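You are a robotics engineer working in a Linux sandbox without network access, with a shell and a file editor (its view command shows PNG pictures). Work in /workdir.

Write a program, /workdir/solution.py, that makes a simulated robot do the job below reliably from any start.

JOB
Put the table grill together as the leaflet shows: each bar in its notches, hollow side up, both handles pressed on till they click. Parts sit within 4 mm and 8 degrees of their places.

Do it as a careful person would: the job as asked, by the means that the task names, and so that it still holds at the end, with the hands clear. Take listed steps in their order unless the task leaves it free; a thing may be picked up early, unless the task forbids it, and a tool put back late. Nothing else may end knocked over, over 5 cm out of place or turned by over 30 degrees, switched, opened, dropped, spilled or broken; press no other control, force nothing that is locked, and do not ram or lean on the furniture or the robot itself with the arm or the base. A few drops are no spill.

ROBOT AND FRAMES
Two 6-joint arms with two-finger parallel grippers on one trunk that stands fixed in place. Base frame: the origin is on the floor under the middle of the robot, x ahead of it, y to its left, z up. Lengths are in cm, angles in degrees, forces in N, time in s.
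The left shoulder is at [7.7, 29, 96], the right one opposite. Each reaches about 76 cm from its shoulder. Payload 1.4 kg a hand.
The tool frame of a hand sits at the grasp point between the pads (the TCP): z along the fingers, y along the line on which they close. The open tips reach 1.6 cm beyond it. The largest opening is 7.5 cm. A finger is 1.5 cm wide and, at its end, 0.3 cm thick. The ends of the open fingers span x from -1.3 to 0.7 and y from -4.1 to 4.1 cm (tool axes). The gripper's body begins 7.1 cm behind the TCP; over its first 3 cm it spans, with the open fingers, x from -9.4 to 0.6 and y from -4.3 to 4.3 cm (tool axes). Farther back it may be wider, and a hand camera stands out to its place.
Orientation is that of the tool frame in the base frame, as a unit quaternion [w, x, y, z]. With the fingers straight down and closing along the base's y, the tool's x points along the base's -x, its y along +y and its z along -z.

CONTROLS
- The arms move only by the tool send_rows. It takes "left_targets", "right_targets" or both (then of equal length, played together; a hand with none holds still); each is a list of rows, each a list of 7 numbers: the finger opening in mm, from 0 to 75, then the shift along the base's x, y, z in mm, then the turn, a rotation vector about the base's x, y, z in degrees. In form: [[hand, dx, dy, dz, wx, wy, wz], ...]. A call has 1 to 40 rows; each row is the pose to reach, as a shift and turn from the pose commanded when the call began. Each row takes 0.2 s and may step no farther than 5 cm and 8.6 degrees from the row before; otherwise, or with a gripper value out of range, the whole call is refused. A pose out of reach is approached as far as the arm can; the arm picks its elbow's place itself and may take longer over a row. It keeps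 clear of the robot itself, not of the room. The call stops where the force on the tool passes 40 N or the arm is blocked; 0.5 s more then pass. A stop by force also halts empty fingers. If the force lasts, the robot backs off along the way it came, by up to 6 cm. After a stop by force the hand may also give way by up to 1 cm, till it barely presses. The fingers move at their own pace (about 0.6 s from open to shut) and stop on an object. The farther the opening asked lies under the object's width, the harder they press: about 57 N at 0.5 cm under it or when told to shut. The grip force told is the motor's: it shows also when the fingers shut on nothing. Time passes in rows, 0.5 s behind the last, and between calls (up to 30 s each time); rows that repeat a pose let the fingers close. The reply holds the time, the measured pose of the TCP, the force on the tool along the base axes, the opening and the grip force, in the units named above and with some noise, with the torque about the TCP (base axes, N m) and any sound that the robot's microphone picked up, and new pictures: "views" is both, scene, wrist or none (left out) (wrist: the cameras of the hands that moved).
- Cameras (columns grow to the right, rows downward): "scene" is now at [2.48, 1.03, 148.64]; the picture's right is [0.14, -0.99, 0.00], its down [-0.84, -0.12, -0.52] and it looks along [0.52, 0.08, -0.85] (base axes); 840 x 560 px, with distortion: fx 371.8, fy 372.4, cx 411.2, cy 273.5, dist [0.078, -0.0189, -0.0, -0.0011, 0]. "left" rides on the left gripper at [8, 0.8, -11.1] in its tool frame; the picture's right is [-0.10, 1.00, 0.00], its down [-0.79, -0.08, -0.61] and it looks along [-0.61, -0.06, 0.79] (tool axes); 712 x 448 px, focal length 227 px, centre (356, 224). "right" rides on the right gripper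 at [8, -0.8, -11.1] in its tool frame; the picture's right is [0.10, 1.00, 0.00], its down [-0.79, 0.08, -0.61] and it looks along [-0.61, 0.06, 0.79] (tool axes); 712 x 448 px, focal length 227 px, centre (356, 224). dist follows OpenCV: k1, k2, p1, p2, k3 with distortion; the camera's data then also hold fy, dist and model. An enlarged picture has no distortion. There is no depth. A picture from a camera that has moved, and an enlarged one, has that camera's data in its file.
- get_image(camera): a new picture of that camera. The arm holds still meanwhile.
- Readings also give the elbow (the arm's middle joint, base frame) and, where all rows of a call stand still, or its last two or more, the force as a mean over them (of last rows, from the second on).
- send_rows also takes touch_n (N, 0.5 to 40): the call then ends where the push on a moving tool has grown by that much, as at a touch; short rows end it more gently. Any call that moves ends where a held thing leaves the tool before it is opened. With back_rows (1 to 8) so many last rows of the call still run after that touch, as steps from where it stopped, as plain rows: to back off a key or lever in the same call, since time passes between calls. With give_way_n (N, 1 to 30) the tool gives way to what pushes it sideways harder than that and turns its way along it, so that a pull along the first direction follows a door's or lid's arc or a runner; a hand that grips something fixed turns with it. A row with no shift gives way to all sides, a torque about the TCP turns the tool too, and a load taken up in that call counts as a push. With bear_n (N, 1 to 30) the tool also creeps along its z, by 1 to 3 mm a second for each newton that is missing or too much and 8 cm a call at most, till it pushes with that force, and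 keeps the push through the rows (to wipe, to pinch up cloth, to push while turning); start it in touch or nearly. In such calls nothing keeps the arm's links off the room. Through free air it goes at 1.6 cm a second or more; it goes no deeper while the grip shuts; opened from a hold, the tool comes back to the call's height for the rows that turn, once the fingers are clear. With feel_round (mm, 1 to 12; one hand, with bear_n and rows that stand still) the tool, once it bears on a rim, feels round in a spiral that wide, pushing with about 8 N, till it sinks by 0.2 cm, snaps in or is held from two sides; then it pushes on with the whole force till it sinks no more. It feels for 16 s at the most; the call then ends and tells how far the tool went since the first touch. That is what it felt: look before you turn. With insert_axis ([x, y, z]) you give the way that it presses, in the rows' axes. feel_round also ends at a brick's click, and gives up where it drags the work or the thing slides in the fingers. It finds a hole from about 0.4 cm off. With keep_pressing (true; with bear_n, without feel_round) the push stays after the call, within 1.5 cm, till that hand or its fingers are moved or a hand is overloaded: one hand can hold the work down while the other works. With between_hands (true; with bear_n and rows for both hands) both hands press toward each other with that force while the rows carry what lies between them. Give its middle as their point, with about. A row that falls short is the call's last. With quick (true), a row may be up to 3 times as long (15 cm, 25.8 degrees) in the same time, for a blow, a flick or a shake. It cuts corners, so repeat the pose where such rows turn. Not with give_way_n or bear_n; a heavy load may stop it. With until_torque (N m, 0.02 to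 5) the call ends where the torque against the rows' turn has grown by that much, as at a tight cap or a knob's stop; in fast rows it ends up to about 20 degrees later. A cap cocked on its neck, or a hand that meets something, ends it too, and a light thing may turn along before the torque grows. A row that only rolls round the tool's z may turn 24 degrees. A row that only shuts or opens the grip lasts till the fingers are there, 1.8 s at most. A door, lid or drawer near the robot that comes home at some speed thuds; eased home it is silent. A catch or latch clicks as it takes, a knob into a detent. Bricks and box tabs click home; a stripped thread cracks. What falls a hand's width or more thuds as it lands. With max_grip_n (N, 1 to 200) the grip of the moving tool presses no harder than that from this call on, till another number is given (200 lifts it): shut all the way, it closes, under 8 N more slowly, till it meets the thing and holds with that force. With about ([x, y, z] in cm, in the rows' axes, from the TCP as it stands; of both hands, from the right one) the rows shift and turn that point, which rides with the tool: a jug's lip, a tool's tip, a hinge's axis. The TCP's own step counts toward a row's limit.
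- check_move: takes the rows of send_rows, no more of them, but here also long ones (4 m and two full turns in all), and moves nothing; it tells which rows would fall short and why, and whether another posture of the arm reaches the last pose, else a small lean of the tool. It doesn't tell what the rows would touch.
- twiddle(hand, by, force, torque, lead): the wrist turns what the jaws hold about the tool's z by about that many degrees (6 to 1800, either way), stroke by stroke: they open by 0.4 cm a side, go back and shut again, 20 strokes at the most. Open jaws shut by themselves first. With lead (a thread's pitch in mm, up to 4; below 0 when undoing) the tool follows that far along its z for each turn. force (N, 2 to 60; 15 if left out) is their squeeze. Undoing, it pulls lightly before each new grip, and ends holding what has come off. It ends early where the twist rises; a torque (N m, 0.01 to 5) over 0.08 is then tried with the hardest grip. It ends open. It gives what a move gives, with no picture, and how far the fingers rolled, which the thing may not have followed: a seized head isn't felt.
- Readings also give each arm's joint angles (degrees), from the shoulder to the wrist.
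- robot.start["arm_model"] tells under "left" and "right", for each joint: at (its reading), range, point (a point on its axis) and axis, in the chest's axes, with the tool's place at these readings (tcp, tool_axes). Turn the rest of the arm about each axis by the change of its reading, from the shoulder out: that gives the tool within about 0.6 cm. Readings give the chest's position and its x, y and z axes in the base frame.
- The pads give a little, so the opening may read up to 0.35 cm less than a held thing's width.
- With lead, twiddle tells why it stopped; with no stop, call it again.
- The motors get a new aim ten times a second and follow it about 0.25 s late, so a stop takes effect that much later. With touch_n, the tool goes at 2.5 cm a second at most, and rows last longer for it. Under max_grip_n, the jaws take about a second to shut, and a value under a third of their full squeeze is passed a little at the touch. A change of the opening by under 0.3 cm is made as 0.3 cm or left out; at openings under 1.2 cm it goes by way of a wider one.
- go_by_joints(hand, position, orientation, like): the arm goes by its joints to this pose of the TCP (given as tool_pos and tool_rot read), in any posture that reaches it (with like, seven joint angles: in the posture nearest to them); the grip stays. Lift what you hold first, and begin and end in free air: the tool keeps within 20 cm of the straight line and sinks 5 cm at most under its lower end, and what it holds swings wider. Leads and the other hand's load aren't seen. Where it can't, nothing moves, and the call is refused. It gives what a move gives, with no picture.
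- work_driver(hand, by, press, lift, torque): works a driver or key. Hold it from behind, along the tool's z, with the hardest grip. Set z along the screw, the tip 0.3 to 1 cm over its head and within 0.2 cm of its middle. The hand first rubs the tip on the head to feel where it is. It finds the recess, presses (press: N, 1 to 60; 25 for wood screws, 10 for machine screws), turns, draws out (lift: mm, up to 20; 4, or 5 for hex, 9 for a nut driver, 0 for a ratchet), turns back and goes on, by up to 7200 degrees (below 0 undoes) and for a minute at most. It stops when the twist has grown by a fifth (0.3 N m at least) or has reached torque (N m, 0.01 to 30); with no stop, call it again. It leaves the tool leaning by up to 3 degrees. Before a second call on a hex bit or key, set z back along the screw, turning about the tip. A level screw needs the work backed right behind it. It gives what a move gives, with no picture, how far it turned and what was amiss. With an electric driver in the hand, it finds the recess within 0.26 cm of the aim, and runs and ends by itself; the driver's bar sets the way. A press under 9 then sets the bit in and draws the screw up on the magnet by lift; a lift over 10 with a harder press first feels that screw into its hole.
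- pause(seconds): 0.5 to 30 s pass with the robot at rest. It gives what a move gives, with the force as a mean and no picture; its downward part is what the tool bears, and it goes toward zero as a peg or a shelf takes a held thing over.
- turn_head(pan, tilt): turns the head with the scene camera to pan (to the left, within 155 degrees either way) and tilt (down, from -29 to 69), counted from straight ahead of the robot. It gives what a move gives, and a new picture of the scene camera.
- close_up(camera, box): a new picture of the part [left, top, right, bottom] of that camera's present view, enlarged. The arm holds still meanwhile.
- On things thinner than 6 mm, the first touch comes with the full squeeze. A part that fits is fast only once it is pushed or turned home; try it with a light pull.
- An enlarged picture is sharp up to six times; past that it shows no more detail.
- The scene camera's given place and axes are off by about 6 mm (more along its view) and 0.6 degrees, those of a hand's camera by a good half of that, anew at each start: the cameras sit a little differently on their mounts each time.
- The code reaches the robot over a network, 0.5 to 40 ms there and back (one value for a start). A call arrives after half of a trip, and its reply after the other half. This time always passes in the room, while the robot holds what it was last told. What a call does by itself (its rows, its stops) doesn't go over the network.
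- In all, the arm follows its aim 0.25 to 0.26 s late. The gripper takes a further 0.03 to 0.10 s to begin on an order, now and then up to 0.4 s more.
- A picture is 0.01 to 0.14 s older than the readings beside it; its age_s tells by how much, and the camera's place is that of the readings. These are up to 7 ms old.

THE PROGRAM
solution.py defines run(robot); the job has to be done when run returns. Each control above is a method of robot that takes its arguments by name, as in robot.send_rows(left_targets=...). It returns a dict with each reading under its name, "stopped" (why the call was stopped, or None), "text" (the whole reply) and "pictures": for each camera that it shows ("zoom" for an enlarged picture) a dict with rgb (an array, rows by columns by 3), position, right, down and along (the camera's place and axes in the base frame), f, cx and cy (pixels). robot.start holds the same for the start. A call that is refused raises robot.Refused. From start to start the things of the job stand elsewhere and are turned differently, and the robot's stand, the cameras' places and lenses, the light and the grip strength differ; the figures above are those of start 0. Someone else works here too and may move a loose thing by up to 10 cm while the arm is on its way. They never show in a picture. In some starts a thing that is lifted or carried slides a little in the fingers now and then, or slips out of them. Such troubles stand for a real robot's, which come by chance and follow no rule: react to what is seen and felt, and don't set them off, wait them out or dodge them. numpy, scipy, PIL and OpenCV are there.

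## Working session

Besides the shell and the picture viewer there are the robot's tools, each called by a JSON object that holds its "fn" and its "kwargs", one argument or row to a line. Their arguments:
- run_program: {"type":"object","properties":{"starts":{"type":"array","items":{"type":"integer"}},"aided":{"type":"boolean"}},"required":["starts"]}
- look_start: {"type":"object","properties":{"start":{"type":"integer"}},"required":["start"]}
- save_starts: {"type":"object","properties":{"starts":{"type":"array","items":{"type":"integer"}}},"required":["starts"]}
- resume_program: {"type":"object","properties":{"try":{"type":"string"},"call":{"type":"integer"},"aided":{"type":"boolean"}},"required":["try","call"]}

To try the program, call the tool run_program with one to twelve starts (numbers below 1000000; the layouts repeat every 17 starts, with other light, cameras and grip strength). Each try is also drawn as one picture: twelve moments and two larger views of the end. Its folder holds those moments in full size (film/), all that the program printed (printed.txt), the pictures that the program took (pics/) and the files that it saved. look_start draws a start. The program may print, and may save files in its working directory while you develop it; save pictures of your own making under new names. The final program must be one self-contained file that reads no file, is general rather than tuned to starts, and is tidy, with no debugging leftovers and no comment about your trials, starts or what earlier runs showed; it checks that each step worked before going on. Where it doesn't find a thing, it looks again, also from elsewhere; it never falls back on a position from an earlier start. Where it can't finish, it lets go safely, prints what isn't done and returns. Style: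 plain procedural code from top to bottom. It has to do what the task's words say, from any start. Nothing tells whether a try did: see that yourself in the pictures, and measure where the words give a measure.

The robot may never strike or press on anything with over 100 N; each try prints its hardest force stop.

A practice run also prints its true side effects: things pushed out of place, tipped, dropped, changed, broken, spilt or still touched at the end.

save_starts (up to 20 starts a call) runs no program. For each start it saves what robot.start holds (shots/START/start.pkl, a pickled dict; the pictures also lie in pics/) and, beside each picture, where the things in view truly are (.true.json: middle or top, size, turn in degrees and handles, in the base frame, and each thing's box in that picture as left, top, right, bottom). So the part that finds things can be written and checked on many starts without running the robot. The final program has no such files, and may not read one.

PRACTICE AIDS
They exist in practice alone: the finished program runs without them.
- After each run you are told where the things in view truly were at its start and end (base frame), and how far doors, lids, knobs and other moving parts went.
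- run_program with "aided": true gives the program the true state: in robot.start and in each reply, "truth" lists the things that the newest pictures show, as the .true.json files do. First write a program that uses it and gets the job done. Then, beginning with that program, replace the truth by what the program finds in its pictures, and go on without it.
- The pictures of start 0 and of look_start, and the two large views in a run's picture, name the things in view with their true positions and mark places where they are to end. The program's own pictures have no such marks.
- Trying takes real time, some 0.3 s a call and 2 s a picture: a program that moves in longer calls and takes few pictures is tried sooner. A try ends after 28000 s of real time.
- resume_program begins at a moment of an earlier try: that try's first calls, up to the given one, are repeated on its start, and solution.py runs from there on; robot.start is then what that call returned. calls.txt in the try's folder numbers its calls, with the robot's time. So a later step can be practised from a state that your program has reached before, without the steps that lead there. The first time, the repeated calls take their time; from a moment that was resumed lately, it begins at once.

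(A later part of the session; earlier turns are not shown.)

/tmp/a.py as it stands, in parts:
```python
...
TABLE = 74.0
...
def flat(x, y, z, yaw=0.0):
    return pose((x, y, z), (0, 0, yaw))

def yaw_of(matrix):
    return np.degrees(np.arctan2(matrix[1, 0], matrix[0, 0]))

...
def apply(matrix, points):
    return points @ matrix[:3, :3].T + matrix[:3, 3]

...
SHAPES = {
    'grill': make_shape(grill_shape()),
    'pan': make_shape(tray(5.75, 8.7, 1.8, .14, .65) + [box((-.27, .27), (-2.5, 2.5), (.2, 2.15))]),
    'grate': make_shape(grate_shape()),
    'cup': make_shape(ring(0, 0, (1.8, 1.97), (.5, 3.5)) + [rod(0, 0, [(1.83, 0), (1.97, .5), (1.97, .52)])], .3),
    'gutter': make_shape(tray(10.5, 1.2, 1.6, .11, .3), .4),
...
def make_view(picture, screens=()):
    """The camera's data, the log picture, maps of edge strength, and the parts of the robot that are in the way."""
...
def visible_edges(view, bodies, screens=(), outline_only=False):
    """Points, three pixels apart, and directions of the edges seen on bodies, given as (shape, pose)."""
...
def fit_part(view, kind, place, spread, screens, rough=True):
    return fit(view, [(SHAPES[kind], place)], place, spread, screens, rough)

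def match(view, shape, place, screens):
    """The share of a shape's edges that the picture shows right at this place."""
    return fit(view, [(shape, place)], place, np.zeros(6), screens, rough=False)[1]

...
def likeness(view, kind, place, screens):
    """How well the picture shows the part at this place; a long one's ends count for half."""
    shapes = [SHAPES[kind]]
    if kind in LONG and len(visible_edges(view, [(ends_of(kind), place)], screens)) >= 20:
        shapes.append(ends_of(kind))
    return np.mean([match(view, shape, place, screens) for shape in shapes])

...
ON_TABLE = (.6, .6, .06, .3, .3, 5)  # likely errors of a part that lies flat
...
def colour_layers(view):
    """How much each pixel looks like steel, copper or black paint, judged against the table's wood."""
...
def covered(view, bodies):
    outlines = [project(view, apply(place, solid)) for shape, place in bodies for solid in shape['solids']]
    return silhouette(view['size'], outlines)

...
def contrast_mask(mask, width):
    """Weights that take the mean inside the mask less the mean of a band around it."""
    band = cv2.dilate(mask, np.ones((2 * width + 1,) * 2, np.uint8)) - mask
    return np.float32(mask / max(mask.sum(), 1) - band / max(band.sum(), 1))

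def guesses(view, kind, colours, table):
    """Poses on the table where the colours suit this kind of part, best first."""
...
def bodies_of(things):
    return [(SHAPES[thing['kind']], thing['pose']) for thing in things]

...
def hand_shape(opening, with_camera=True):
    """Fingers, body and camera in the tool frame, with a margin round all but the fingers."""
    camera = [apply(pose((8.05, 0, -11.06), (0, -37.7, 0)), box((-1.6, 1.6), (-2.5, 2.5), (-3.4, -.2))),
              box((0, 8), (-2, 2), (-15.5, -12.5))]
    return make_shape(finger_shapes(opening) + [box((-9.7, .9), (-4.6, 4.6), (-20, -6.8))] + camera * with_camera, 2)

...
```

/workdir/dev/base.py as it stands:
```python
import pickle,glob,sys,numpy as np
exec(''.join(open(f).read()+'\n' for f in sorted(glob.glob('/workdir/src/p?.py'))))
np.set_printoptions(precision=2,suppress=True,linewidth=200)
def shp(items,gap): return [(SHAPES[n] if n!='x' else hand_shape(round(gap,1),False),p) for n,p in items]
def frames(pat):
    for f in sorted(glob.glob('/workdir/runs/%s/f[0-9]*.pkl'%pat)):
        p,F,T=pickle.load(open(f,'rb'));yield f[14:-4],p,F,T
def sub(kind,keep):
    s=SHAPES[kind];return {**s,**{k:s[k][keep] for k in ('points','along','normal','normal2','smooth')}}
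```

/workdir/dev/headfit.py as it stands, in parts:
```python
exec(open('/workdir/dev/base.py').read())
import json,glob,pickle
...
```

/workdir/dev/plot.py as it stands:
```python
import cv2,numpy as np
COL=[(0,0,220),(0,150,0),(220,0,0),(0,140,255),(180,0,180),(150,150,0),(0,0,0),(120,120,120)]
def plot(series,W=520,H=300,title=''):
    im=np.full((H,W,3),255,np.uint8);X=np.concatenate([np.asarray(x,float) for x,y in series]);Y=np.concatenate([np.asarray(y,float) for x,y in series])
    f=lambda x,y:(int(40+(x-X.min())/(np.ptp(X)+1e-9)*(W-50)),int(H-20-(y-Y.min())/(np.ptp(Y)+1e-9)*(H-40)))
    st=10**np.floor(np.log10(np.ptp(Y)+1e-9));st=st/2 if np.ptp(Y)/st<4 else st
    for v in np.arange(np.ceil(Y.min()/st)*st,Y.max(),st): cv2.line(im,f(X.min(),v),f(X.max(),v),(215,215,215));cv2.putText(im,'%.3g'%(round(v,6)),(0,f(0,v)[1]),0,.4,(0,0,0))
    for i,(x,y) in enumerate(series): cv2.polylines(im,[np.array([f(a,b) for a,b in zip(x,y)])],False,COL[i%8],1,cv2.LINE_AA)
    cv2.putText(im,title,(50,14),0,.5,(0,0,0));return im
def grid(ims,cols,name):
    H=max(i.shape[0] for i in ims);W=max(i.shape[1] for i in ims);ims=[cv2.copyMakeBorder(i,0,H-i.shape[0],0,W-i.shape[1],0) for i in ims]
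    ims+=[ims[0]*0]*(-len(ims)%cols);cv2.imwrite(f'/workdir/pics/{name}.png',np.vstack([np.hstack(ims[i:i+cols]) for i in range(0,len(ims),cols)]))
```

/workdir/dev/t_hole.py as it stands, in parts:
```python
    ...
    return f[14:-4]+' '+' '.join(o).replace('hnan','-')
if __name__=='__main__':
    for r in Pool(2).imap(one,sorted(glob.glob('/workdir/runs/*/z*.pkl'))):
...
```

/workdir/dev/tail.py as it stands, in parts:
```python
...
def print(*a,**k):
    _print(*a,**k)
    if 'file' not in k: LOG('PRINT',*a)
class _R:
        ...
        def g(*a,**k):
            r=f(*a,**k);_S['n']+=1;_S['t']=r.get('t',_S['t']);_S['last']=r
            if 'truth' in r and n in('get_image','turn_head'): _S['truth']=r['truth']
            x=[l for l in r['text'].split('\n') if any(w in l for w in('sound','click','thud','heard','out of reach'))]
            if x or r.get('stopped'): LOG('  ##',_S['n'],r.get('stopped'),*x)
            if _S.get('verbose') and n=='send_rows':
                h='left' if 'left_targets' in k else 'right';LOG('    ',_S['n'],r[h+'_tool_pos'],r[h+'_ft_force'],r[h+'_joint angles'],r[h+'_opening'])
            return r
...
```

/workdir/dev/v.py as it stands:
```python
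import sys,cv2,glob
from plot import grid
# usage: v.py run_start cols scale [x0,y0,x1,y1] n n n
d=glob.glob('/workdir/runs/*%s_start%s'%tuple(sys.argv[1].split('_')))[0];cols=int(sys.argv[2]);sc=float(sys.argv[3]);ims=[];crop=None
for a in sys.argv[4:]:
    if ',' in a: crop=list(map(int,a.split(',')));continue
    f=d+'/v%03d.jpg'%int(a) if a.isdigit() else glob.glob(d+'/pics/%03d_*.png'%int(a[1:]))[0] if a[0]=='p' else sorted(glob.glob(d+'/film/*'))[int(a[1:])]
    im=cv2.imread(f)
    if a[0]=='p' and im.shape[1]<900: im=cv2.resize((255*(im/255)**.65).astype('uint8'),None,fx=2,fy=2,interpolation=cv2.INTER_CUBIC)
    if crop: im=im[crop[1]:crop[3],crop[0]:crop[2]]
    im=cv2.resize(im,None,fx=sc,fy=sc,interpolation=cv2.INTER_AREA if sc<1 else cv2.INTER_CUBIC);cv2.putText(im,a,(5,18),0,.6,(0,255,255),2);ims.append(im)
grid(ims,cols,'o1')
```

{"fn": "run_program", "kwargs": {
  "starts": [83,1047,1063],
  "aided": true
}}

```text
start 83: the program ran to its end; ended at 151 s after 51 calls; force stops 0; side effects: none; picture: runs/045_start83/film.png
truly, at the start (base frame, cm): table grill middle [56.9, 4.4, 79.2], turned -90.0 degrees; ash pan middle [62.3, 34.1, 75.1], turned -89.0 degrees; coal grate middle [69.0, -29.7, 75.1], turned -178.0 degrees; grease cup middle [40.7, -6.9, 75.8], turned 102.0 degrees; grease gutter middle [31.6, 5.5, 74.8], turned -93.0 degrees; grill bar middle [41.5, 24.5, 75.0], turned -90.0 degrees; grill bar middle [44.9, 31.6, 75.0], turned -90.0 degrees; grill bar middle [43.9, 42.0, 75.0], turned 131.0 degrees; grill bar middle [39.1, -15.2, 75.0], turned -91.0 degrees; grill bar middle [43.7, -23.4, 75.0], turned -87.0 degrees; grill bar middle [40.6, -31.5, 75.0], turned -104.0 degrees; wooden handle middle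 [39.8, 14.5, 75.5], turned -77.0 degrees; wooden handle middle [39.5, 4.5, 75.5], turned -27.0 degrees; long mixer tube middle [40.0, -42.0, 77.7], turned -90.0 degrees; long mixer tube middle [47.0, -47.0, 77.7], turned -90.0 degrees
truly, at the end (base frame, cm): table grill middle [56.9, 4.4, 79.2], turned -90.0 degrees; ash pan middle [62.3, 34.1, 75.1], turned -89.0 degrees; coal grate middle [69.0, -29.7, 75.1], turned -178.0 degrees; grease cup middle [40.7, -6.9, 75.8], turned 102.0 degrees; grease gutter middle [31.6, 5.5, 74.8], turned -93.0 degrees; grill bar middle [41.5, 24.5, 75.0], turned -90.0 degrees; grill bar middle [44.9, 31.6, 75.0], turned -90.0 degrees; grill bar middle [43.9, 42.0, 75.0], turned 131.0 degrees; grill bar middle [39.1, -15.2, 75.0], turned -91.0 degrees; grill bar middle [43.7, -23.4, 75.0], turned -87.0 degrees; grill bar middle [40.6, -31.5, 75.0], turned -104.0 degrees; wooden handle middle [39.8, 14.5, 75.5], turned -77.0 degrees; wooden handle middle [39.5, 4.5, 75.5], turned -27.0 degrees

start 1047: the program ran to its end; ended at 146 s after 51 calls; force stops 0; side effects: none; picture: runs/045_start1047/film.png
truly, at the start (base frame, cm): table grill middle [59.6, -3.5, 79.2], turned -91.0 degrees; ash pan middle [66.5, 26.0, 75.1], turned -91.0 degrees; coal grate middle [76.3, -32.9, 75.1], turned -6.0 degrees; grease cup middle [44.5, -4.0, 75.8], turned 44.0 degrees; grease gutter middle [37.2, 0.7, 74.8], turned -97.0 degrees; grill bar middle [48.9, 33.6, 75.0], turned -77.0 degrees; grill bar middle [45.4, 19.9, 75.0], turned -91.0 degrees; grill bar middle [48.8, 24.6, 75.0], turned -85.0 degrees; grill bar middle [49.8, -25.2, 75.0], turned -87.0 degrees; grill bar middle [46.5, -29.5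, 75.0], turned -90.0 degrees; grill bar middle [48.8, -38.0, 75.0], turned -82.0 degrees; wooden handle middle [43.3, 15.3, 75.5], turned -29.0 degrees; wooden handle middle [41.0, -16.5, 75.5], turned 162.0 degrees; long mixer tube middle [45.0, -52.0, 77.7], turned -90.0 degrees
truly, at the end (base frame, cm): table grill middle [59.6, -3.5, 79.2], turned -91.0 degrees; ash pan middle [66.5, 26.0, 75.1], turned -91.0 degrees; coal grate middle [76.3, -32.9, 75.1], turned -6.0 degrees; grease cup middle [44.5, -4.0, 75.8], turned 44.0 degrees; grease gutter middle [37.2, 0.7, 74.8], turned -97.0 degrees; grill bar middle [48.9, 33.6, 75.0], turned -77.0 degrees; grill bar middle [45.4, 19.9, 75.0], turned -91.0 degrees; grill bar middle [48.8, 24.6, 75.0], turned -85.0 degrees; grill bar middle [49.8, -25.2, 75.0], turned -87.0 degrees; grill bar middle [46.5, -29.5, 75.0], turned -90.0 degrees; grill bar middle [48.8, -38.0, 75.0], turned -82.0 degrees; wooden handle middle [43.3, 15.3, 75.5], turned -29.0 degrees; wooden handle middle [41.0, -16.5, 75.5], turned 162.0 degrees

start 1063: the program ran to its end; ended at 165 s after 51 calls; force stops 0; side effects: none; picture: runs/045_start1063/film.png
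truly, at the start (base frame, cm): table grill middle [55.0, 5.0, 79.2], turned -90.0 degrees; ash pan middle [61.3, 36.9, 75.1], turned -79.0 degrees; coal grate middle [69.1, -23.7, 75.1], turned -173.0 degrees; grease cup middle [38.8, 2.9, 75.8], turned -156.0 degrees; grease gutter middle [31.2, 0.6, 74.8], turned -89.0 degrees; grill bar middle [41.5, 24.5, 75.0], turned -90.0 degrees; grill bar middle [39.3, 28.1, 75.0], turned -90.0 degrees; grill bar middle [40.2, 35.5, 75.0], turned -68.0 degrees; grill bar middle [41.7, -14.8, 75.0], turned -97.0 degrees; grill bar middle [39.4, -20.2, 75.0], turned -94.0 degrees; grill bar middle [41.8, -29.5, 75.0], turned -81.0 degrees; wooden handle middle [41.7, 20.1, 75.5], turned -173.0 degrees; wooden handle middle [39.0, 12.6, 75.5], turned -156.0 degrees; long mixer tube middle [40.0, -42.0, 77.7], turned -90.0 degrees
truly, at the end (base frame, cm): table grill middle [55.0, 5.0, 79.2], turned -90.0 degrees; ash pan middle [61.3, 36.9, 75.1], turned -79.0 degrees; coal grate middle [69.1, -23.7, 75.1], turned -173.0 degrees; grease cup middle [38.8, 2.9, 75.8], turned -156.0 degrees; grease gutter middle [31.2, 0.6, 74.8], turned -89.0 degrees; grill bar middle [41.5, 24.5, 75.0], turned -90.0 degrees; grill bar middle [39.3, 28.1, 75.0], turned -90.0 degrees; grill bar middle [40.2, 35.5, 75.0], turned -68.0 degrees; grill bar middle [41.7, -14.8, 75.0], turned -97.0 degrees; grill bar middle [39.4, -20.2, 75.0], turned -94.0 degrees; grill bar middle [41.8, -29.5, 75.0], turned -81.0 degrees; wooden handle middle [41.7, 20.1, 75.5], turned -173.0 degrees; wooden handle middle [39.0, 12.6, 75.5], turned -156.0 degrees
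```

```bash
cd /workdir; for s in 83 1047 1063; do echo == $s; grep -E "table|FALLEN|CHECK|GRILL|PRINT|travel|fit grill" runs/045_start$s/log.txt | tail -38 | cut -c1-210; done
```

```text
== 83
  44   23   v010 fit grill 13 0.74 4284 [-0.04 -0.1   0.15 -0.36  0.16  0.66]
  55   39    travel (-20.1 60.9 96.9 y129 t18 l0) [ 0.09  0.02  0.11  0.01 -0.14  0.06] q [-130.   22.   80.   60.   90.   -0.] L13.8:2.0
  68   54    travel (44.0 -9.8 96.0 y10 t15 l0) [ 0.16  0.12  0.19  0.21 -0.39  0.36] q [28. 32. 68. 67. 95. 18.] L13.8:2.0
  69   54   v019 fit grill 13 0.79 4538 [ 0.48 -0.57  0.11 -1.8   1.36  2.87]
  85   69    travel (-20.7 -61.6 97.3 y-133 t20 l1) [ 0.02  0.12  0.13  0.3  -0.   -0.23] q [-130.   22.   80.   59.   90.   -0.] L13.8:2.0
  91   71   v028 fit grill 1 0.72 1405 [-0.02 -0.01  0.    0.02  0.05  0.02]
  91   71   v028 fit grill 1 0.72 1410 [ 0.02 -0.13  0.01  0.    0.04  0.04]
 102   84    travel (52.0 32.0 94.0 y0 t10 l0) [-0.01  0.25 -0.04  0.87  0.08  0.14] q [-2. 47. 46. 77. 88. -2.] L13.8:2.0
 104   84   v032 fit grill 1 0.71 1306 [-0.14  0.   -0.1   0.59  0.07  0.03]
 106   84 table HAND32 gri(60,4,0) pan(63,34,1) MISSING grate cup gutter bar handle
 111   91    travel (32.0 32.0 94.0 y0 t0 l0) [-0.05 -0.06  0.07  0.08 -0.24 -0.12] q [ -4.   8. 105.  67.  90.  -3.] L13.8:2.0
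 113   91   v035 fit grill 2 0.72 715 [ 0.18  0.11  0.06 -0.1   0.47 -0.09]
 115   91 table HAND35 gri(60,4,0) cup(41,-7,1) gut(32,6,87) han(40,15,-169 r89) bar(42,24,-0) bar(45,32,0) han(39,5,-59 r89) bar(39,-15,-2) MISSING grate bar
 129  106    travel (52.0 -32.0 94.0 y0 t10 l0) [ 0.1  -0.16  0.06 -0.29 -0.2  -0.16] q [-2. 50. 41. 80. 90. -5.] L13.8:2.0
 132  106   v039 fit grill 9 0.74 1419 [-0.    0.11  0.1  -0.53  0.05  0.04]
 134  106 table HAND39 gri(60,4,0) bar(52,-23,2) MISSING grate bar
 142  114    travel (32.0 -32.0 94.0 y0 t0 l0) [-0.06  0.06  0.   -0.01 -0.01 -0.2 ] q [ -3.  10. 104.  69.  91.  -7.] L13.8:2.0
 143  114   v042 fit grill 10 0.73 2293 [-0.01  0.02 -0.24  0.1   0.08  0.06]
 145  114 table HAND42 gri(60,4,0) bar(41,-31,166) MISSING grate bar
 147  114 FALLEN HAND32 gri(60,4,0) MISSING grate bar
 149  114 FALLEN HAND35 gri(60,4,0) gra(67,-58,32 r18) MISSING bar
 151  114 FALLEN HAND39 gri(60,4,0) MISSING bar
 154  114 FALLEN HAND42 gri(60,4,0) bar(47,-59,106) 
 177  137    travel (-19.9 61.0 97.1 y129 t19 l0) [ 0.03 -0.1   0.12  0.05 -0.    0.01] q [-130.   22.   80.   60.   90.    0.] L13.8:2.0
 191  150    travel (-21.1 -62.0 97.5 y-133 t20 l2) [-0.04  0.11 -0.09  0.29  0.08 -0.13] q [-130.   22.   80.   60.   90.   -0.] L13.8:2.0
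 194  150 CHECK pan True 0 est [ 3.11 29.73  0.94] est-true [ 0.16  0.03 -0.16] yaw 1/1 tilt 0/0
 195  150 CHECK cup True 0 est [-18.66 -11.45   1.75] est-true [-0.01 -0.15 -0.05] yaw 0/12 tilt 0/0
 195  150 CHECK gutter True 0 est [-27.85   1.3    0.75] est-true [-0.1   0.2  -0.05] yaw -4/-3 tilt 0/0
 195  150 CHECK handle True 1 est [-19.57  10.15   1.46] est-true [-0.02  0.05 -0.04] yaw 12/13 tilt 89/88
 196  150 CHECK bar True 0 est [-17.86  20.05   1.06] est-true [-0.01 -0.05  0.06] yaw -0/0 tilt 0/0
 196  150 CHECK bar True 0 est [-14.47  27.28   1.06] est-true [-0.02  0.08  0.06] yaw 0/0 tilt 0/0
 197  150 CHECK handle True 1 est [-19.88   0.13   1.46] est-true [-0.03  0.03 -0.04] yaw -27/-27 tilt 89/88
 197  150 CHECK bar True 0 est [-20.44 -19.39   1.04] est-true [-0.19  0.21  0.04] yaw -2/-1 tilt 0/0
 197  150 CHECK bar True 0 est [ -7.98 -27.33   1.04] est-true [7.67 0.47 0.04] yaw 2/3 tilt 0/0
 198  150 CHECK bar True 0 est [-18.91 -35.77   1.06] est-true [-0.16  0.13  0.06] yaw -14/-14 tilt 0/0
 198  150 CHECK grate True 0 est [  7.62 -62.63   1.37] est-true [ -2.03 -28.53   0.27] yaw 30/2 tilt 21/0
 198  150 CHECK bar True 1 est [-12.5  -67.     1.06] est-true [  6.25 -31.1    0.06] yaw -0/-14 tilt 90/0
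 198  150 GRILL [59.52  4.38] 0.05040534414556922 obst 7996 []
== 1047
  43   23   v011 fit grill 13 0.78 4420 [ 1.83  0.94  0.36 -1.42  3.15 -0.34]
  57   40    travel (-22.5 60.5 97.1 y131 t20 l3) [-0.07 -0.03 -0.03 -0.11 -0.09  0.26] q [-130.   22.   80.   60.   90.   -0.] L13.8:2.0
  71   54    travel (44.0 -13.8 96.0 y10 t15 l0) [ 0.04  0.06  0.13  0.27 -0.26  0.17] q [23. 28. 74. 64. 94. 13.] L13.8:2.0
  74   54   v020 fit grill 13 0.78 4719 [ 1.43 -0.22  0.05 -1.34 -1.8   5.26]
  88   68    travel (-20.1 -61.0 96.7 y-135 t16 l2) [-0.02  0.06  0.05  0.15  0.07 -0.11] q [-130.   22.   80.   60.   90.   -0.] L13.8:2.0
  95   70   v028 fit grill 1 0.78 1374 [ 0.02  0.02 -0.02  0.01 -0.04  0.03]
  95   70   v028 fit grill 1 0.77 1375 [ 0.03 -0.16 -0.04  0.02 -0.04 -1.27]
  95   70   v028 fit grill 1 0.11 1690 [ 0.89  0.03 -1.23 -0.07 -1.07  0.26]
 106   83    travel (52.0 32.0 94.0 y0 t10 l0) [-0.85 -0.01 -0.24 -0.04  2.7   0.16] q [-4. 59. 24. 86. 86. -3.] L13.8:2.0
 108   83   v032 fit grill 1 0.75 1117 [ 0.22 -0.36  0.27  0.75  0.08  0.1 ]
 111   83 table HAND32 gri(61,-4,-1) pan(65,26,-1) MISSING grate cup gutter bar handle
 120   92    travel (32.0 32.0 94.0 y0 t0 l0) [-0.01 -0.06  0.14  0.03 -0.26 -0.14] q [-5. 13. 99. 70. 88. -4.] L13.8:2.0
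 121   92   v035 fit grill 2 0.74 821 [ 0.09 -0.05 -0.06  0.18  0.55 -0.09]
 124   92 table HAND35 gri(61,-4,-1) cup(43,-4,0) han(42,15,-119 r89) han(40,-16,75 r89) gut(36,1,83) bar(47,24,6) MISSING grate bar
 139  107    travel (52.0 -32.0 94.0 y0 t10 l0) [-0.02  0.04 -0.11  0.17  0.12 -0.14] q [-1. 51. 39. 79. 91. -7.] L13.8:2.0
 141  107   v039 fit grill 7 0.74 1439 [-0.15  0.02  0.   -0.28  0.27 -0.05]
 142  107 table HAND39 gri(61,-4,-1) bar(45,-30,0) bar(48,-38,8) bar(49,-25,4) MISSING grate bar
 151  115    travel (32.0 -32.0 94.0 y0 t0 l0) [ 0.05  0.02  0.09 -0.01 -0.15  0.14] q [ -2.  10. 103.  66.  91.  -8.] L13.8:2.0
 152  115   v042 fit grill 10 0.76 2123 [-0.23  0.08 -0.18 -0.08  0.31  0.09]
 153  115 table HAND42 gri(61,-4,-1) bar(44,20,-0) MISSING grate bar
 157  115 FALLEN HAND32 gri(61,-4,-1) bar(78,7,107 r-132) MISSING grate
 157  115 FALLEN HAND35 gri(61,-4,-1) MISSING grate
 157  115 FALLEN HAND39 gri(61,-4,-1) gra(75,-33,84) 
 176  132    travel (-23.5 60.9 97.2 y130 t21 l2) [-0.12  0.03  0.06  0.23 -0.02  0.16] q [-130.   22.   80.   60.   90.   -0.] L13.8:2.0
 191  145    travel (-20.0 -61.8 97.0 y-135 t17 l3) [-0.12  0.01  0.06  0.11  0.37 -0.04] q [-130.   22.   80.   60.   90.    0.] L13.8:2.0
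 194  146 CHECK pan True 0 est [ 3.81 29.75  1.  ] est-true [-0.12  0.14 -0.1 ] yaw 1/0 tilt 0/0
 195  146 CHECK cup True 0 est [-17.51  -0.94   1.74] est-true [ 0.03 -0.18 -0.06] yaw 1/-45 tilt 0/0
 195  146 CHECK handle True 1 est [-18.97  18.21   1.46] est-true [ 0.1  -0.31 -0.04] yaw -27/-28 tilt 88/88
 195  146 CHECK handle True 1 est [-20.69 -13.16   1.45] est-true [ 0.13  0.16 -0.05] yaw -14/-17 tilt 89/88
 196  146 CHECK gutter True 0 est [-25.01   3.65   0.77] est-true [-0.09 -0.16 -0.03] yaw -6/-6 tilt 0/0
 196  146 CHECK bar True 0 est [-13.99  27.8    1.05] est-true [-0.25 -0.11  0.05] yaw 7/6 tilt 0/0
 197  146 CHECK bar True 0 est [-14.87 -26.35   1.05] est-true [ 0.23 -0.13  0.05] yaw 1/1 tilt 0/0
 197  146 CHECK bar True 0 est [-12.29 -34.92   1.04] est-true [ 0.35 -0.24  0.04] yaw 9/9 tilt 0/0
 197  146 CHECK bar True 0 est [-11.62 -21.92   1.03] est-true [ 0.25 -0.05  0.03] yaw 5/4 tilt 0/0
 198  146 CHECK bar True 0 est [-17.34  23.02   1.06] est-true [-0.29 -0.12  0.06] yaw 1/0 tilt 0/0
 198  146 CHECK bar True 1 est [16.21 10.7   1.12] est-true [ 29.95 -17.21   0.12] yaw 14/6 tilt 131/0
 198  146 CHECK grate True 0 est [ 15.15 -29.06   1.16] est-true [0.39 0.04 0.06] yaw -5/-5 tilt 0/0
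 198  146 GRILL [60.77 -3.66] -1.2499221780933703 obst 10130 []
== 1063
  48   27   v010 fit grill 12 0.79 4237 [-0.26  0.09  0.19  0.59 -0.84 -0.92]
  60   43    travel (-19.5 61.0 96.7 y131 t17 l-1) [ 0.02  0.03  0.03  0.14 -0.1   0.12] q [-130.   22.   80.   60.   90.   -0.] L13.8:2.0
  77   58    travel (44.0 -9.7 96.0 y10 t15 l0) [ 0.12 -0.02  0.15  0.1  -0.35  0.27] q [28. 32. 67. 67. 95. 18.] L13.8:2.0
  79   58   v019 fit grill 12 0.81 4269 [-0.22  0.78  0.2  -0.39 -0.24 -2.47]
  93   72    travel (-19.8 -61.5 96.8 y-128 t18 l0) [ 0.06  0.08  0.13  0.16 -0.2  -0.17] q [-130.   22.   80.   59.   90.   -0.] L13.8:2.0
  99   75   v028 fit grill 1 0.72 1316 [ 0.05  0.01 -0.06  0.   -0.07 -0.01]
  99   75   v028 fit grill 1 0.73 1320 [ 0.08 -0.05 -0.05  0.03 -0.07 -0.22]
 112   87    travel (52.0 32.0 94.0 y0 t10 l0) [ 0.02  0.09  0.08  0.41 -0.04  0.07] q [-2. 46. 48. 75. 90. -3.] L13.8:2.0
 114   87   v032 fit grill 1 0.75 1319 [-0.24  0.16 -0.16  0.58  0.23  0.13]
 117   87 table HAND32 gri(58,5,-0) bar(67,37,103) MISSING pan grate cup gutter bar handle
 126   96    travel (32.0 32.0 94.0 y0 t0 l0) [ 0.02 -0.01  0.09 -0.06 -0.13 -0.  ] q [ -3.   7. 107.  67.  91.  -5.] L13.8:2.0
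 127   96   v035 fit grill 2 0.73 755 [-0.01 -0.07  0.12  0.33  0.18 -0.05]
 131   96 table HAND35 gri(58,5,-0) cup(39,3,1) gut(31,0,91) han(42,20,-89 r88) han(39,13,-45 r89) bar(42,-15,173) MISSING pan grate bar
 145  112    travel (52.0 -32.0 94.0 y0 t10 l0) [ 0.13  0.03  0.05  0.11 -0.29  0.17] q [-2. 47. 47. 77. 91.  1.] L13.8:2.0
 147  112   v039 fit grill 7 0.77 1232 [-0.05  0.5  -0.47 -0.49  0.26 -0.26]
 148  112 table HAND39 gri(58,5,-0) MISSING pan grate bar
 155  120    travel (32.0 -32.0 94.0 y0 t0 l0) [ 0.05  0.02  0.05 -0.14 -0.05  0.03] q [ -2.   8. 107.  66.  91.   0.] L13.8:2.0
 156  120   v042 fit grill 7 0.75 1536 [ 0.16 -0.14  0.6  -0.7   0.66  0.17]
 158  120 table HAND42 gri(58,5,-0) bar(40,-21,176) bar(42,-30,8) MISSING pan grate bar
 162  120 FALLEN HAND32 gri(58,5,-0) bar(78,9,132) MISSING pan grate bar
 167  120 FALLEN HAND35 gri(58,5,-0) gra(67,-60,35 r18) MISSING pan bar
 170  120 FALLEN HAND39 gri(58,5,-0) MISSING pan bar
 175  120 FALLEN HAND42 gri(58,5,-0) pan(50,-59,-176 r-6) bar(46,26,-3) 
 201  151    travel (-18.7 61.5 96.8 y131 t18 l-2) [ 0.01 -0.04  0.06 -0.03  0.31  0.01] q [-130.   22.   80.   60.   90.   -0.] L13.8:2.0
 215  164    travel (-19.6 -61.7 97.1 y-127 t19 l1) [-0.    0.14  0.02  0.14  0.08 -0.38] q [-130.   22.   80.   60.   90.   -0.] L13.8:2.0
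 218  164 CHECK bar True 1 est [10.02 32.76  1.04] est-true [27.27  2.26  0.04] yaw 16/22 tilt 90/0
 219  164 CHECK cup True 0 est [-18.72  -2.21   1.73] est-true [-0.07 -0.11 -0.07] yaw 2/24 tilt 0/0
 219  164 CHECK gutter True 0 est [-26.33  -4.41   0.78] est-true [-0.08 -0.01 -0.02] yaw 1/1 tilt 0/0
 219  164 CHECK handle True 1 est [-15.92  15.11   1.46] est-true [-0.17  0.01 -0.04] yaw 6/7 tilt 88/88
 219  164 CHECK handle True 1 est [-18.54   7.59   1.47] est-true [-0.09 -0.01 -0.03] yaw 22/24 tilt 88/88
 220  164 CHECK bar True 0 est [-15.83 -19.98   1.06] est-true [-0.08 -0.18  0.06] yaw -7/-7 tilt 0/0
 220  164 CHECK bar True 0 est [-18.11 -25.33   1.05] est-true [-0.06 -0.13  0.05] yaw -4/-4 tilt 0/0
 221  164 CHECK bar True 0 est [-15.76 -34.71   1.05] est-true [-0.11 -0.21  0.05] yaw 9/9 tilt 0/0
 221  164 CHECK bar True 1 est [21.31  5.42  2.61] est-true [ 37.26 -14.08   1.61] yaw 42/0 tilt 110/0
 221  164 CHECK grate True 0 est [ 10.3  -64.6    1.29] est-true [ -1.35 -35.9    0.19] yaw 32/7 tilt 21/0
 221  164 CHECK pan True 0 est [ -6.18 -66.24   1.05] est-true [-10.03 -98.14  -0.05] yaw -1/11 tilt 0/0
 222  164 CHECK bar True 0 est [-11.66  21.57   1.05] est-true [4.29 2.07 0.05] yaw 3/0 tilt 0/0
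 222  164 GRILL [57.83  4.7 ] -0.21677690135790983 obst 10350 []
```

```bash
cd /workdir/dev; python v.py 045_1063 2 0.7 32 35 39 42
```

```text
(no output)
```

View /workdir/pics/o1.png

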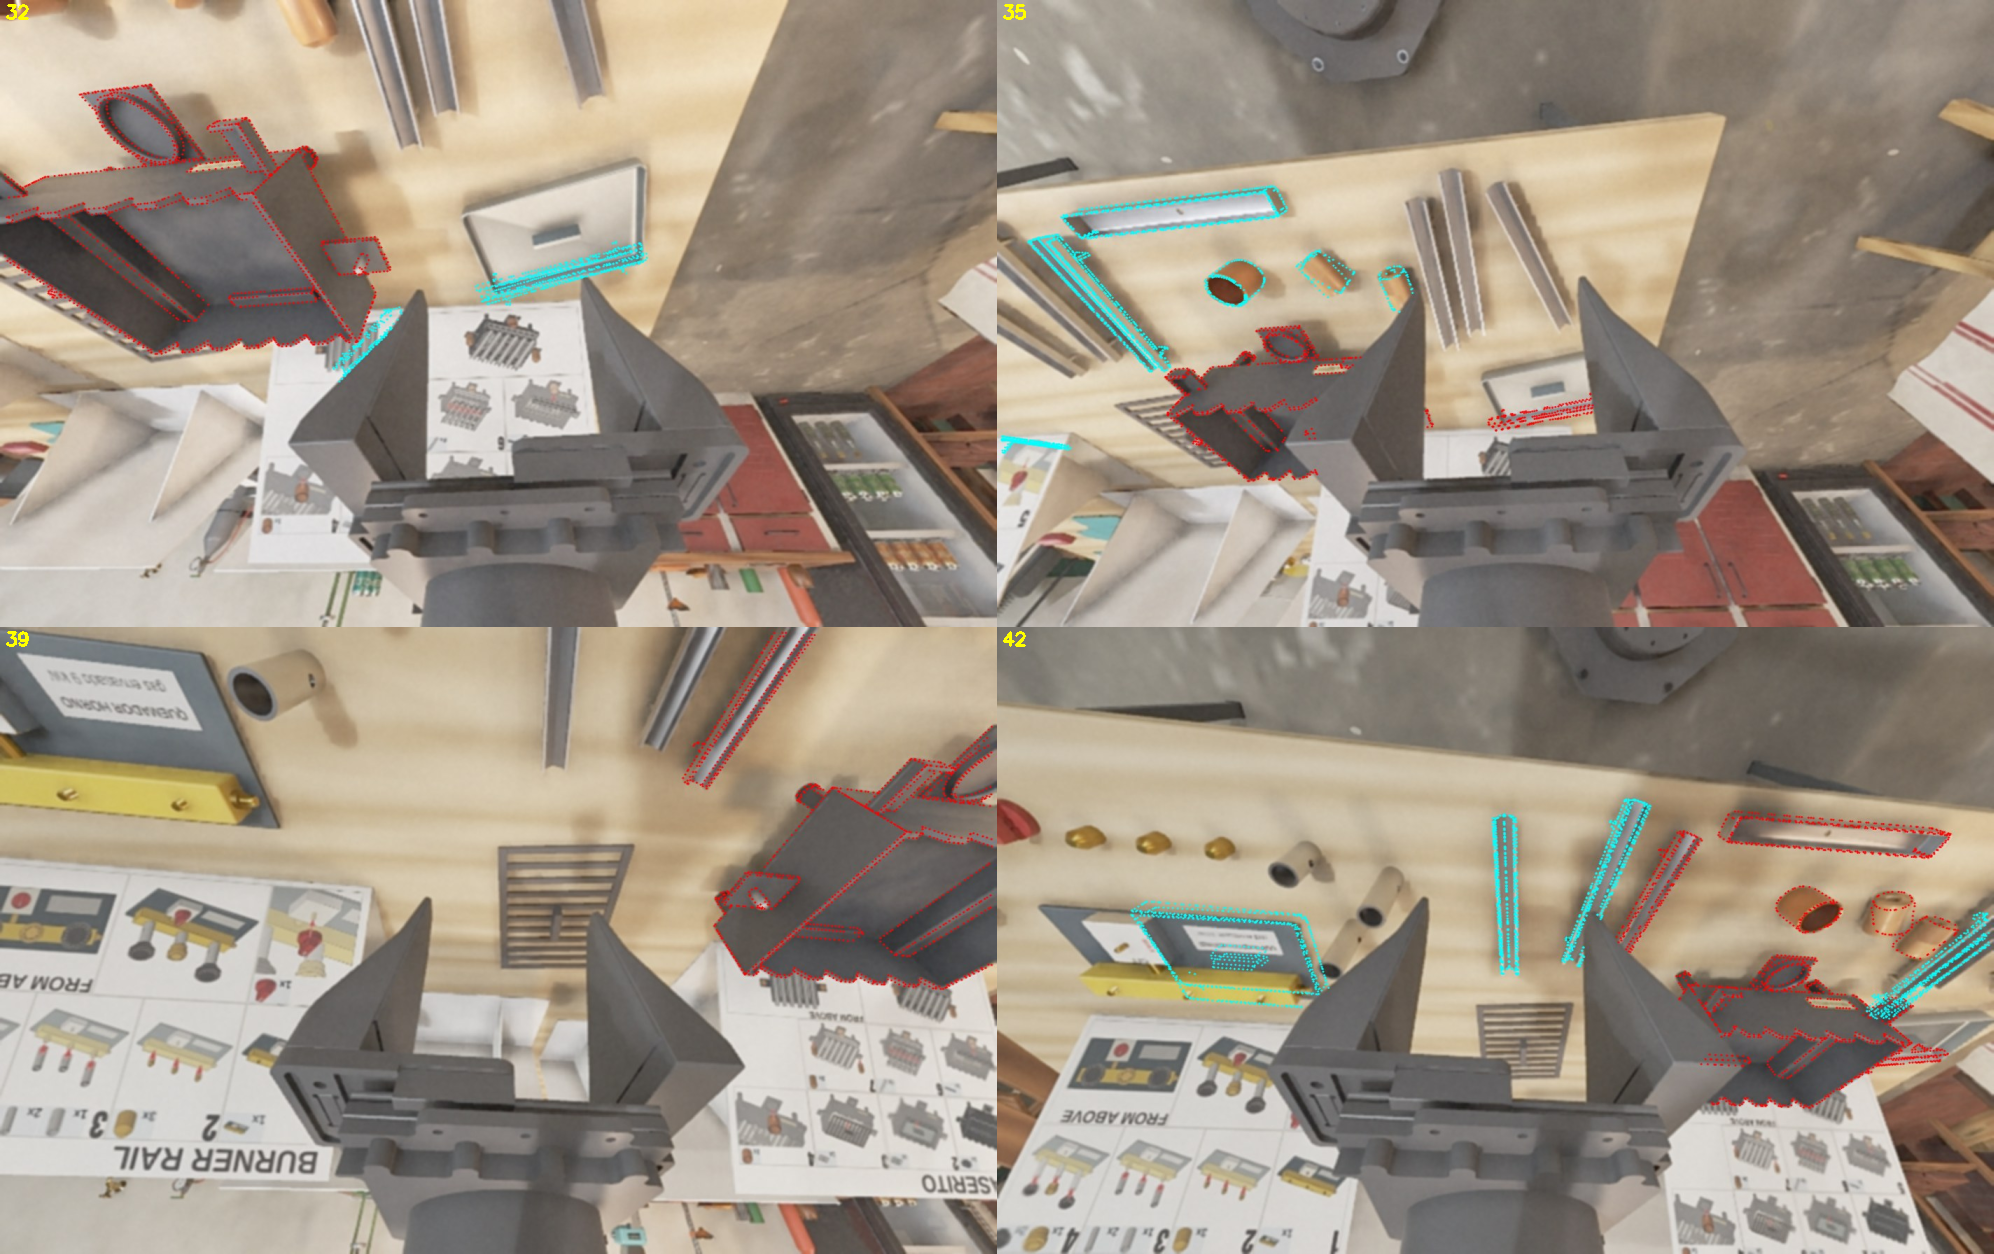

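```bash
cd /workdir; cat > dev/h1.py <<'P'
exec(open('/workdir/dev/base.py').read())
import re
def truths(d):
    s=int(d.split('start')[-1]);import json
    T=json.load(open('/workdir/shots/%d/pics/000_scene.true.json'%s));T=T if isinstance(T,list) else T['things']
    return T
def load(f):
    p,P,things,T,scr=pickle.load(open(f,'rb'))
    if p['f']>300: return None
    v=make_view(p,[(hand_shape(7.5,False),b) for a,b in scr]);v['pose']=P;v['layers']=colour_layers(v);return v,things
if __name__=='__main__':
  for f in sorted(glob.glob('/workdir/runs/%s/s[0-9]*.pkl'%sys.argv[1])):
    r=load(f)
    if not r: continue
    v,things=r;things=things[:1];T=truths(f.split('/')[3]);g=[t for t in T if t['name']=='table grill'][0]
    G=flat(*g['centre'][:2],TABLE,g['yaw']+90)@flat(2.45,0,0);M=things[0]['pose']@inv(G)
    print(f[14:],v['pose'][:3,3]);L=v['layers'];screens=bodies_of(things)
    for kind in sys.argv[2].split(','):
        for guess in guesses(v,kind,L[kind],L['table']):
            place=max([fit_part(v,kind,guess,ON_TABLE,screens,r) for r in (True,False)],key=second)[0]
            score=match(v,SHAPES[kind],place,screens);colour=(contrast_mask(covered(v,[(SHAPES[kind],place)]),6)*L[kind]).sum()
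            d=min(norm((apply(M,np.array(t['centre']))-place[:3,3])[:2]) for t in T if t['name'].split()[-1]==kind)
            print('  ',kind,place[:2,3].round(1),'%4.0f s %.2f l %.2f c %.2f n %d d %.1f'%(yaw_of(place),score,likeness(v,kind,place,screens),colour,len(visible_edges(v,[(SHAPES[kind],place)],screens)),d),'TRUE'*int(d<.8))
    im=np.hstack([np.dstack([L['bar']]*3),np.clip(np.exp(v['image'])-20,0,255)[:,:,::-1]/255]);cv2.imwrite('/workdir/pics/h_%s.png'%f[14:-4].replace('/','_'),im*255)
P
python dev/h1.py '045_start1063' bar,pan 2>&1 | head -70
```

```text
[ WARN:0@2.185] global loadsave.cpp:1063 imwrite_ Unsupported depth image for selected encoder is fallbacked to CV_8U.
045_start1063/s032.pkl [ 41.76  32.56 103.75]
   bar [66.6 36.7]  103 s 0.65 l 0.65 c 0.51 n 262 d 25.9 
   bar [71.3 30.1]   88 s 0.51 l 0.51 c 0.06 n 268 d 29.9 
   bar [ 85.  -12.3]  143 s 0.38 l 0.38 c -0.58 n 105 d 43.1 
   bar [80.2 42.5]   10 s 0.85 l 0.85 c -0.34 n 48 d 40.2 
   bar [79.4 17. ]  165 s 0.84 l 0.84 c -0.28 n 48 d 38.1 
   bar [63.8  6.8]    0 s 0.00 l 0.00 c 0.41 n 0 d 28.0 
   bar [79.1 10.3]  131 s 0.73 l 0.73 c -0.23 n 53 d 39.7 
   bar [ 85.9 -28.4]   87 s 0.46 l 0.46 c -0.07 n 229 d 43.9 
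   bar [55.2 -1.2]   88 s 0.00 l 0.00 c 0.35 n 0 d 19.1 
   bar [85.5  2.2]  144 s 0.70 l 0.70 c 0.04 n 90 d 46.8 
   pan [59.2 -1.5]    4 s 0.00 l 0.00 c 0.48 n 0 d 38.2 
   pan [85.8 -4.6]   53 s 0.34 l 0.34 c 0.36 n 117 d 47.7 
   pan [79.4  0.4]   50 s 0.47 l 0.47 c 0.35 n 95 d 40.2 
045_start1063/s035.pkl [ 23.4   32.79 105.14]
   bar [31.1  0.9]   91 s 0.73 l 0.68 c 0.60 n 357 d 19.4 
   bar [69.8 24.9]   88 s 0.67 l 0.67 c 0.08 n 219 d 27.9 
   bar [ 71.4 -54.5]  125 s 0.50 l 0.55 c 0.56 n 108 d 38.5 
   bar [ 84.9 -28.6]   97 s 0.57 l 0.57 c -0.26 n 162 d 42.9 
   bar [ 66.7 -56.4]   91 s 0.57 l 0.57 c 0.50 n 144 d 36.3 
   bar [ 41.9 -15.2]  173 s 0.83 l 0.79 c 0.31 n 382 d 0.2 TRUE
   bar [67.4 35.2]  106 s 0.67 l 0.67 c 0.11 n 233 d 26.7 
   bar [ 85.5 -40.8]   93 s 0.51 l 0.51 c -0.09 n 167 d 44.9 
   bar [29.1 -0.6]   90 s 0.54 l 0.39 c -0.41 n 380 d 19.4 
   bar [61.  -1.5]  128 s 0.00 l 0.00 c 0.31 n 0 d 23.3 
   pan [65.  34.4]  102 s 0.53 l 0.53 c 0.48 n 212 d 3.9 
   pan [ 68.9 -59.3]   37 s 0.52 l 0.52 c 0.57 n 119 d 96.1 
   pan [56.  -1.5]   30 s 0.57 l 0.57 c 0.43 n 28 d 38.5 
045_start1063/s039.pkl [ 41.97 -33.9  104.13]
   bar [ 65.9 -55.9]   86 s 0.48 l 0.48 c 0.11 n 300 d 35.4 
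   bar [ 75.6 -49.4]  163 s 0.55 l 0.55 c 0.24 n 146 d 38.8 
   bar [ 54.2 -54.4]    1 s 0.38 l 0.38 c 0.19 n 392 d 27.5 
   bar [ 72.4 -59.1]   87 s 0.41 l 0.41 c -0.03 n 349 d 42.3 
   bar [60.1 -2.6]    1 s 0.58 l 0.58 c 0.28 n 28 d 21.9 
   bar [ 86.1 -32.9]   96 s 0.46 l 0.46 c -0.09 n 238 d 44.1 
   bar [73.3 -2.4]    2 s 0.41 l 0.41 c 0.25 n 119 d 33.7 
   bar [ 42.  -15.2]  173 s 0.78 l 0.78 c 0.61 n 277 d 0.2 TRUE
   bar [51.1  3.4]   94 s 0.58 l 0.57 c 0.21 n 88 d 20.6 
   bar [70.8 -0.2]   30 s 0.45 l 0.45 c 0.30 n 81 d 32.4 
   pan [ 53.5 -57.7]   -0 s 0.34 l 0.34 c 0.15 n 559 d 94.6 
   pan [ 71.5 -57.1]  160 s 0.39 l 0.39 c 0.24 n 322 d 94.2 
   pan [58.8  2.7]   54 s 0.58 l 0.58 c 0.29 n 57 d 34.0 
045_start1063/s042.pkl [ 23.64 -33.31 104.6 ]
   bar [ 39.6 -20.6]  176 s 0.77 l 0.76 c 0.58 n 295 d 0.2 TRUE
   bar [ 40.8 -15. ]  173 s 0.70 l 0.70 c 0.47 n 235 d 1.3 
   bar [56.6  1.1]   49 s 0.68 l 0.68 c 0.36 n 45 d 21.8 
   bar [ 41.9 -30. ]    8 s 0.75 l 0.78 c 0.52 n 362 d 0.2 TRUE
   bar [ 46.8 -57.6]   89 s 0.54 l 0.41 c 0.25 n 299 d 28.2 
   bar [ 28.8 -10.8]   90 s 0.47 l 0.40 c -0.43 n 391 d 13.9 
   bar [ 45.3 -60.1]   89 s 0.49 l 0.32 c -0.12 n 305 d 30.5 
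   bar [ 70.5 -33. ]   91 s 0.62 l 0.62 c 0.20 n 230 d 28.7 
   bar [ 54.7 -54.1]    1 s 0.56 l 0.56 c 0.30 n 151 d 27.5 
   bar [ 50.  -57.8]   61 s 0.53 l 0.53 c 0.26 n 374 d 29.2 
   pan [55.1  3.9]   38 s 0.42 l 0.42 c 0.34 n 70 d 33.4 
   pan [ 51.3 -59.1]  179 s 0.56 l 0.56 c 0.39 n 314 d 96.2 
   pan [24.  -9.2]   89 s 0.19 l 0.19 c 0.30 n 428 d 59.4 
```

```bash
cd /workdir; python - <<'P'
import cv2,numpy as np
ims=[cv2.imread('pics/h_045_start%s.png'%n) for n in ('1063_s035','1063_s032','1063_s042')]
cv2.imwrite('pics/o1.png',np.vstack(ims))
P
```

```text
(no output)
```

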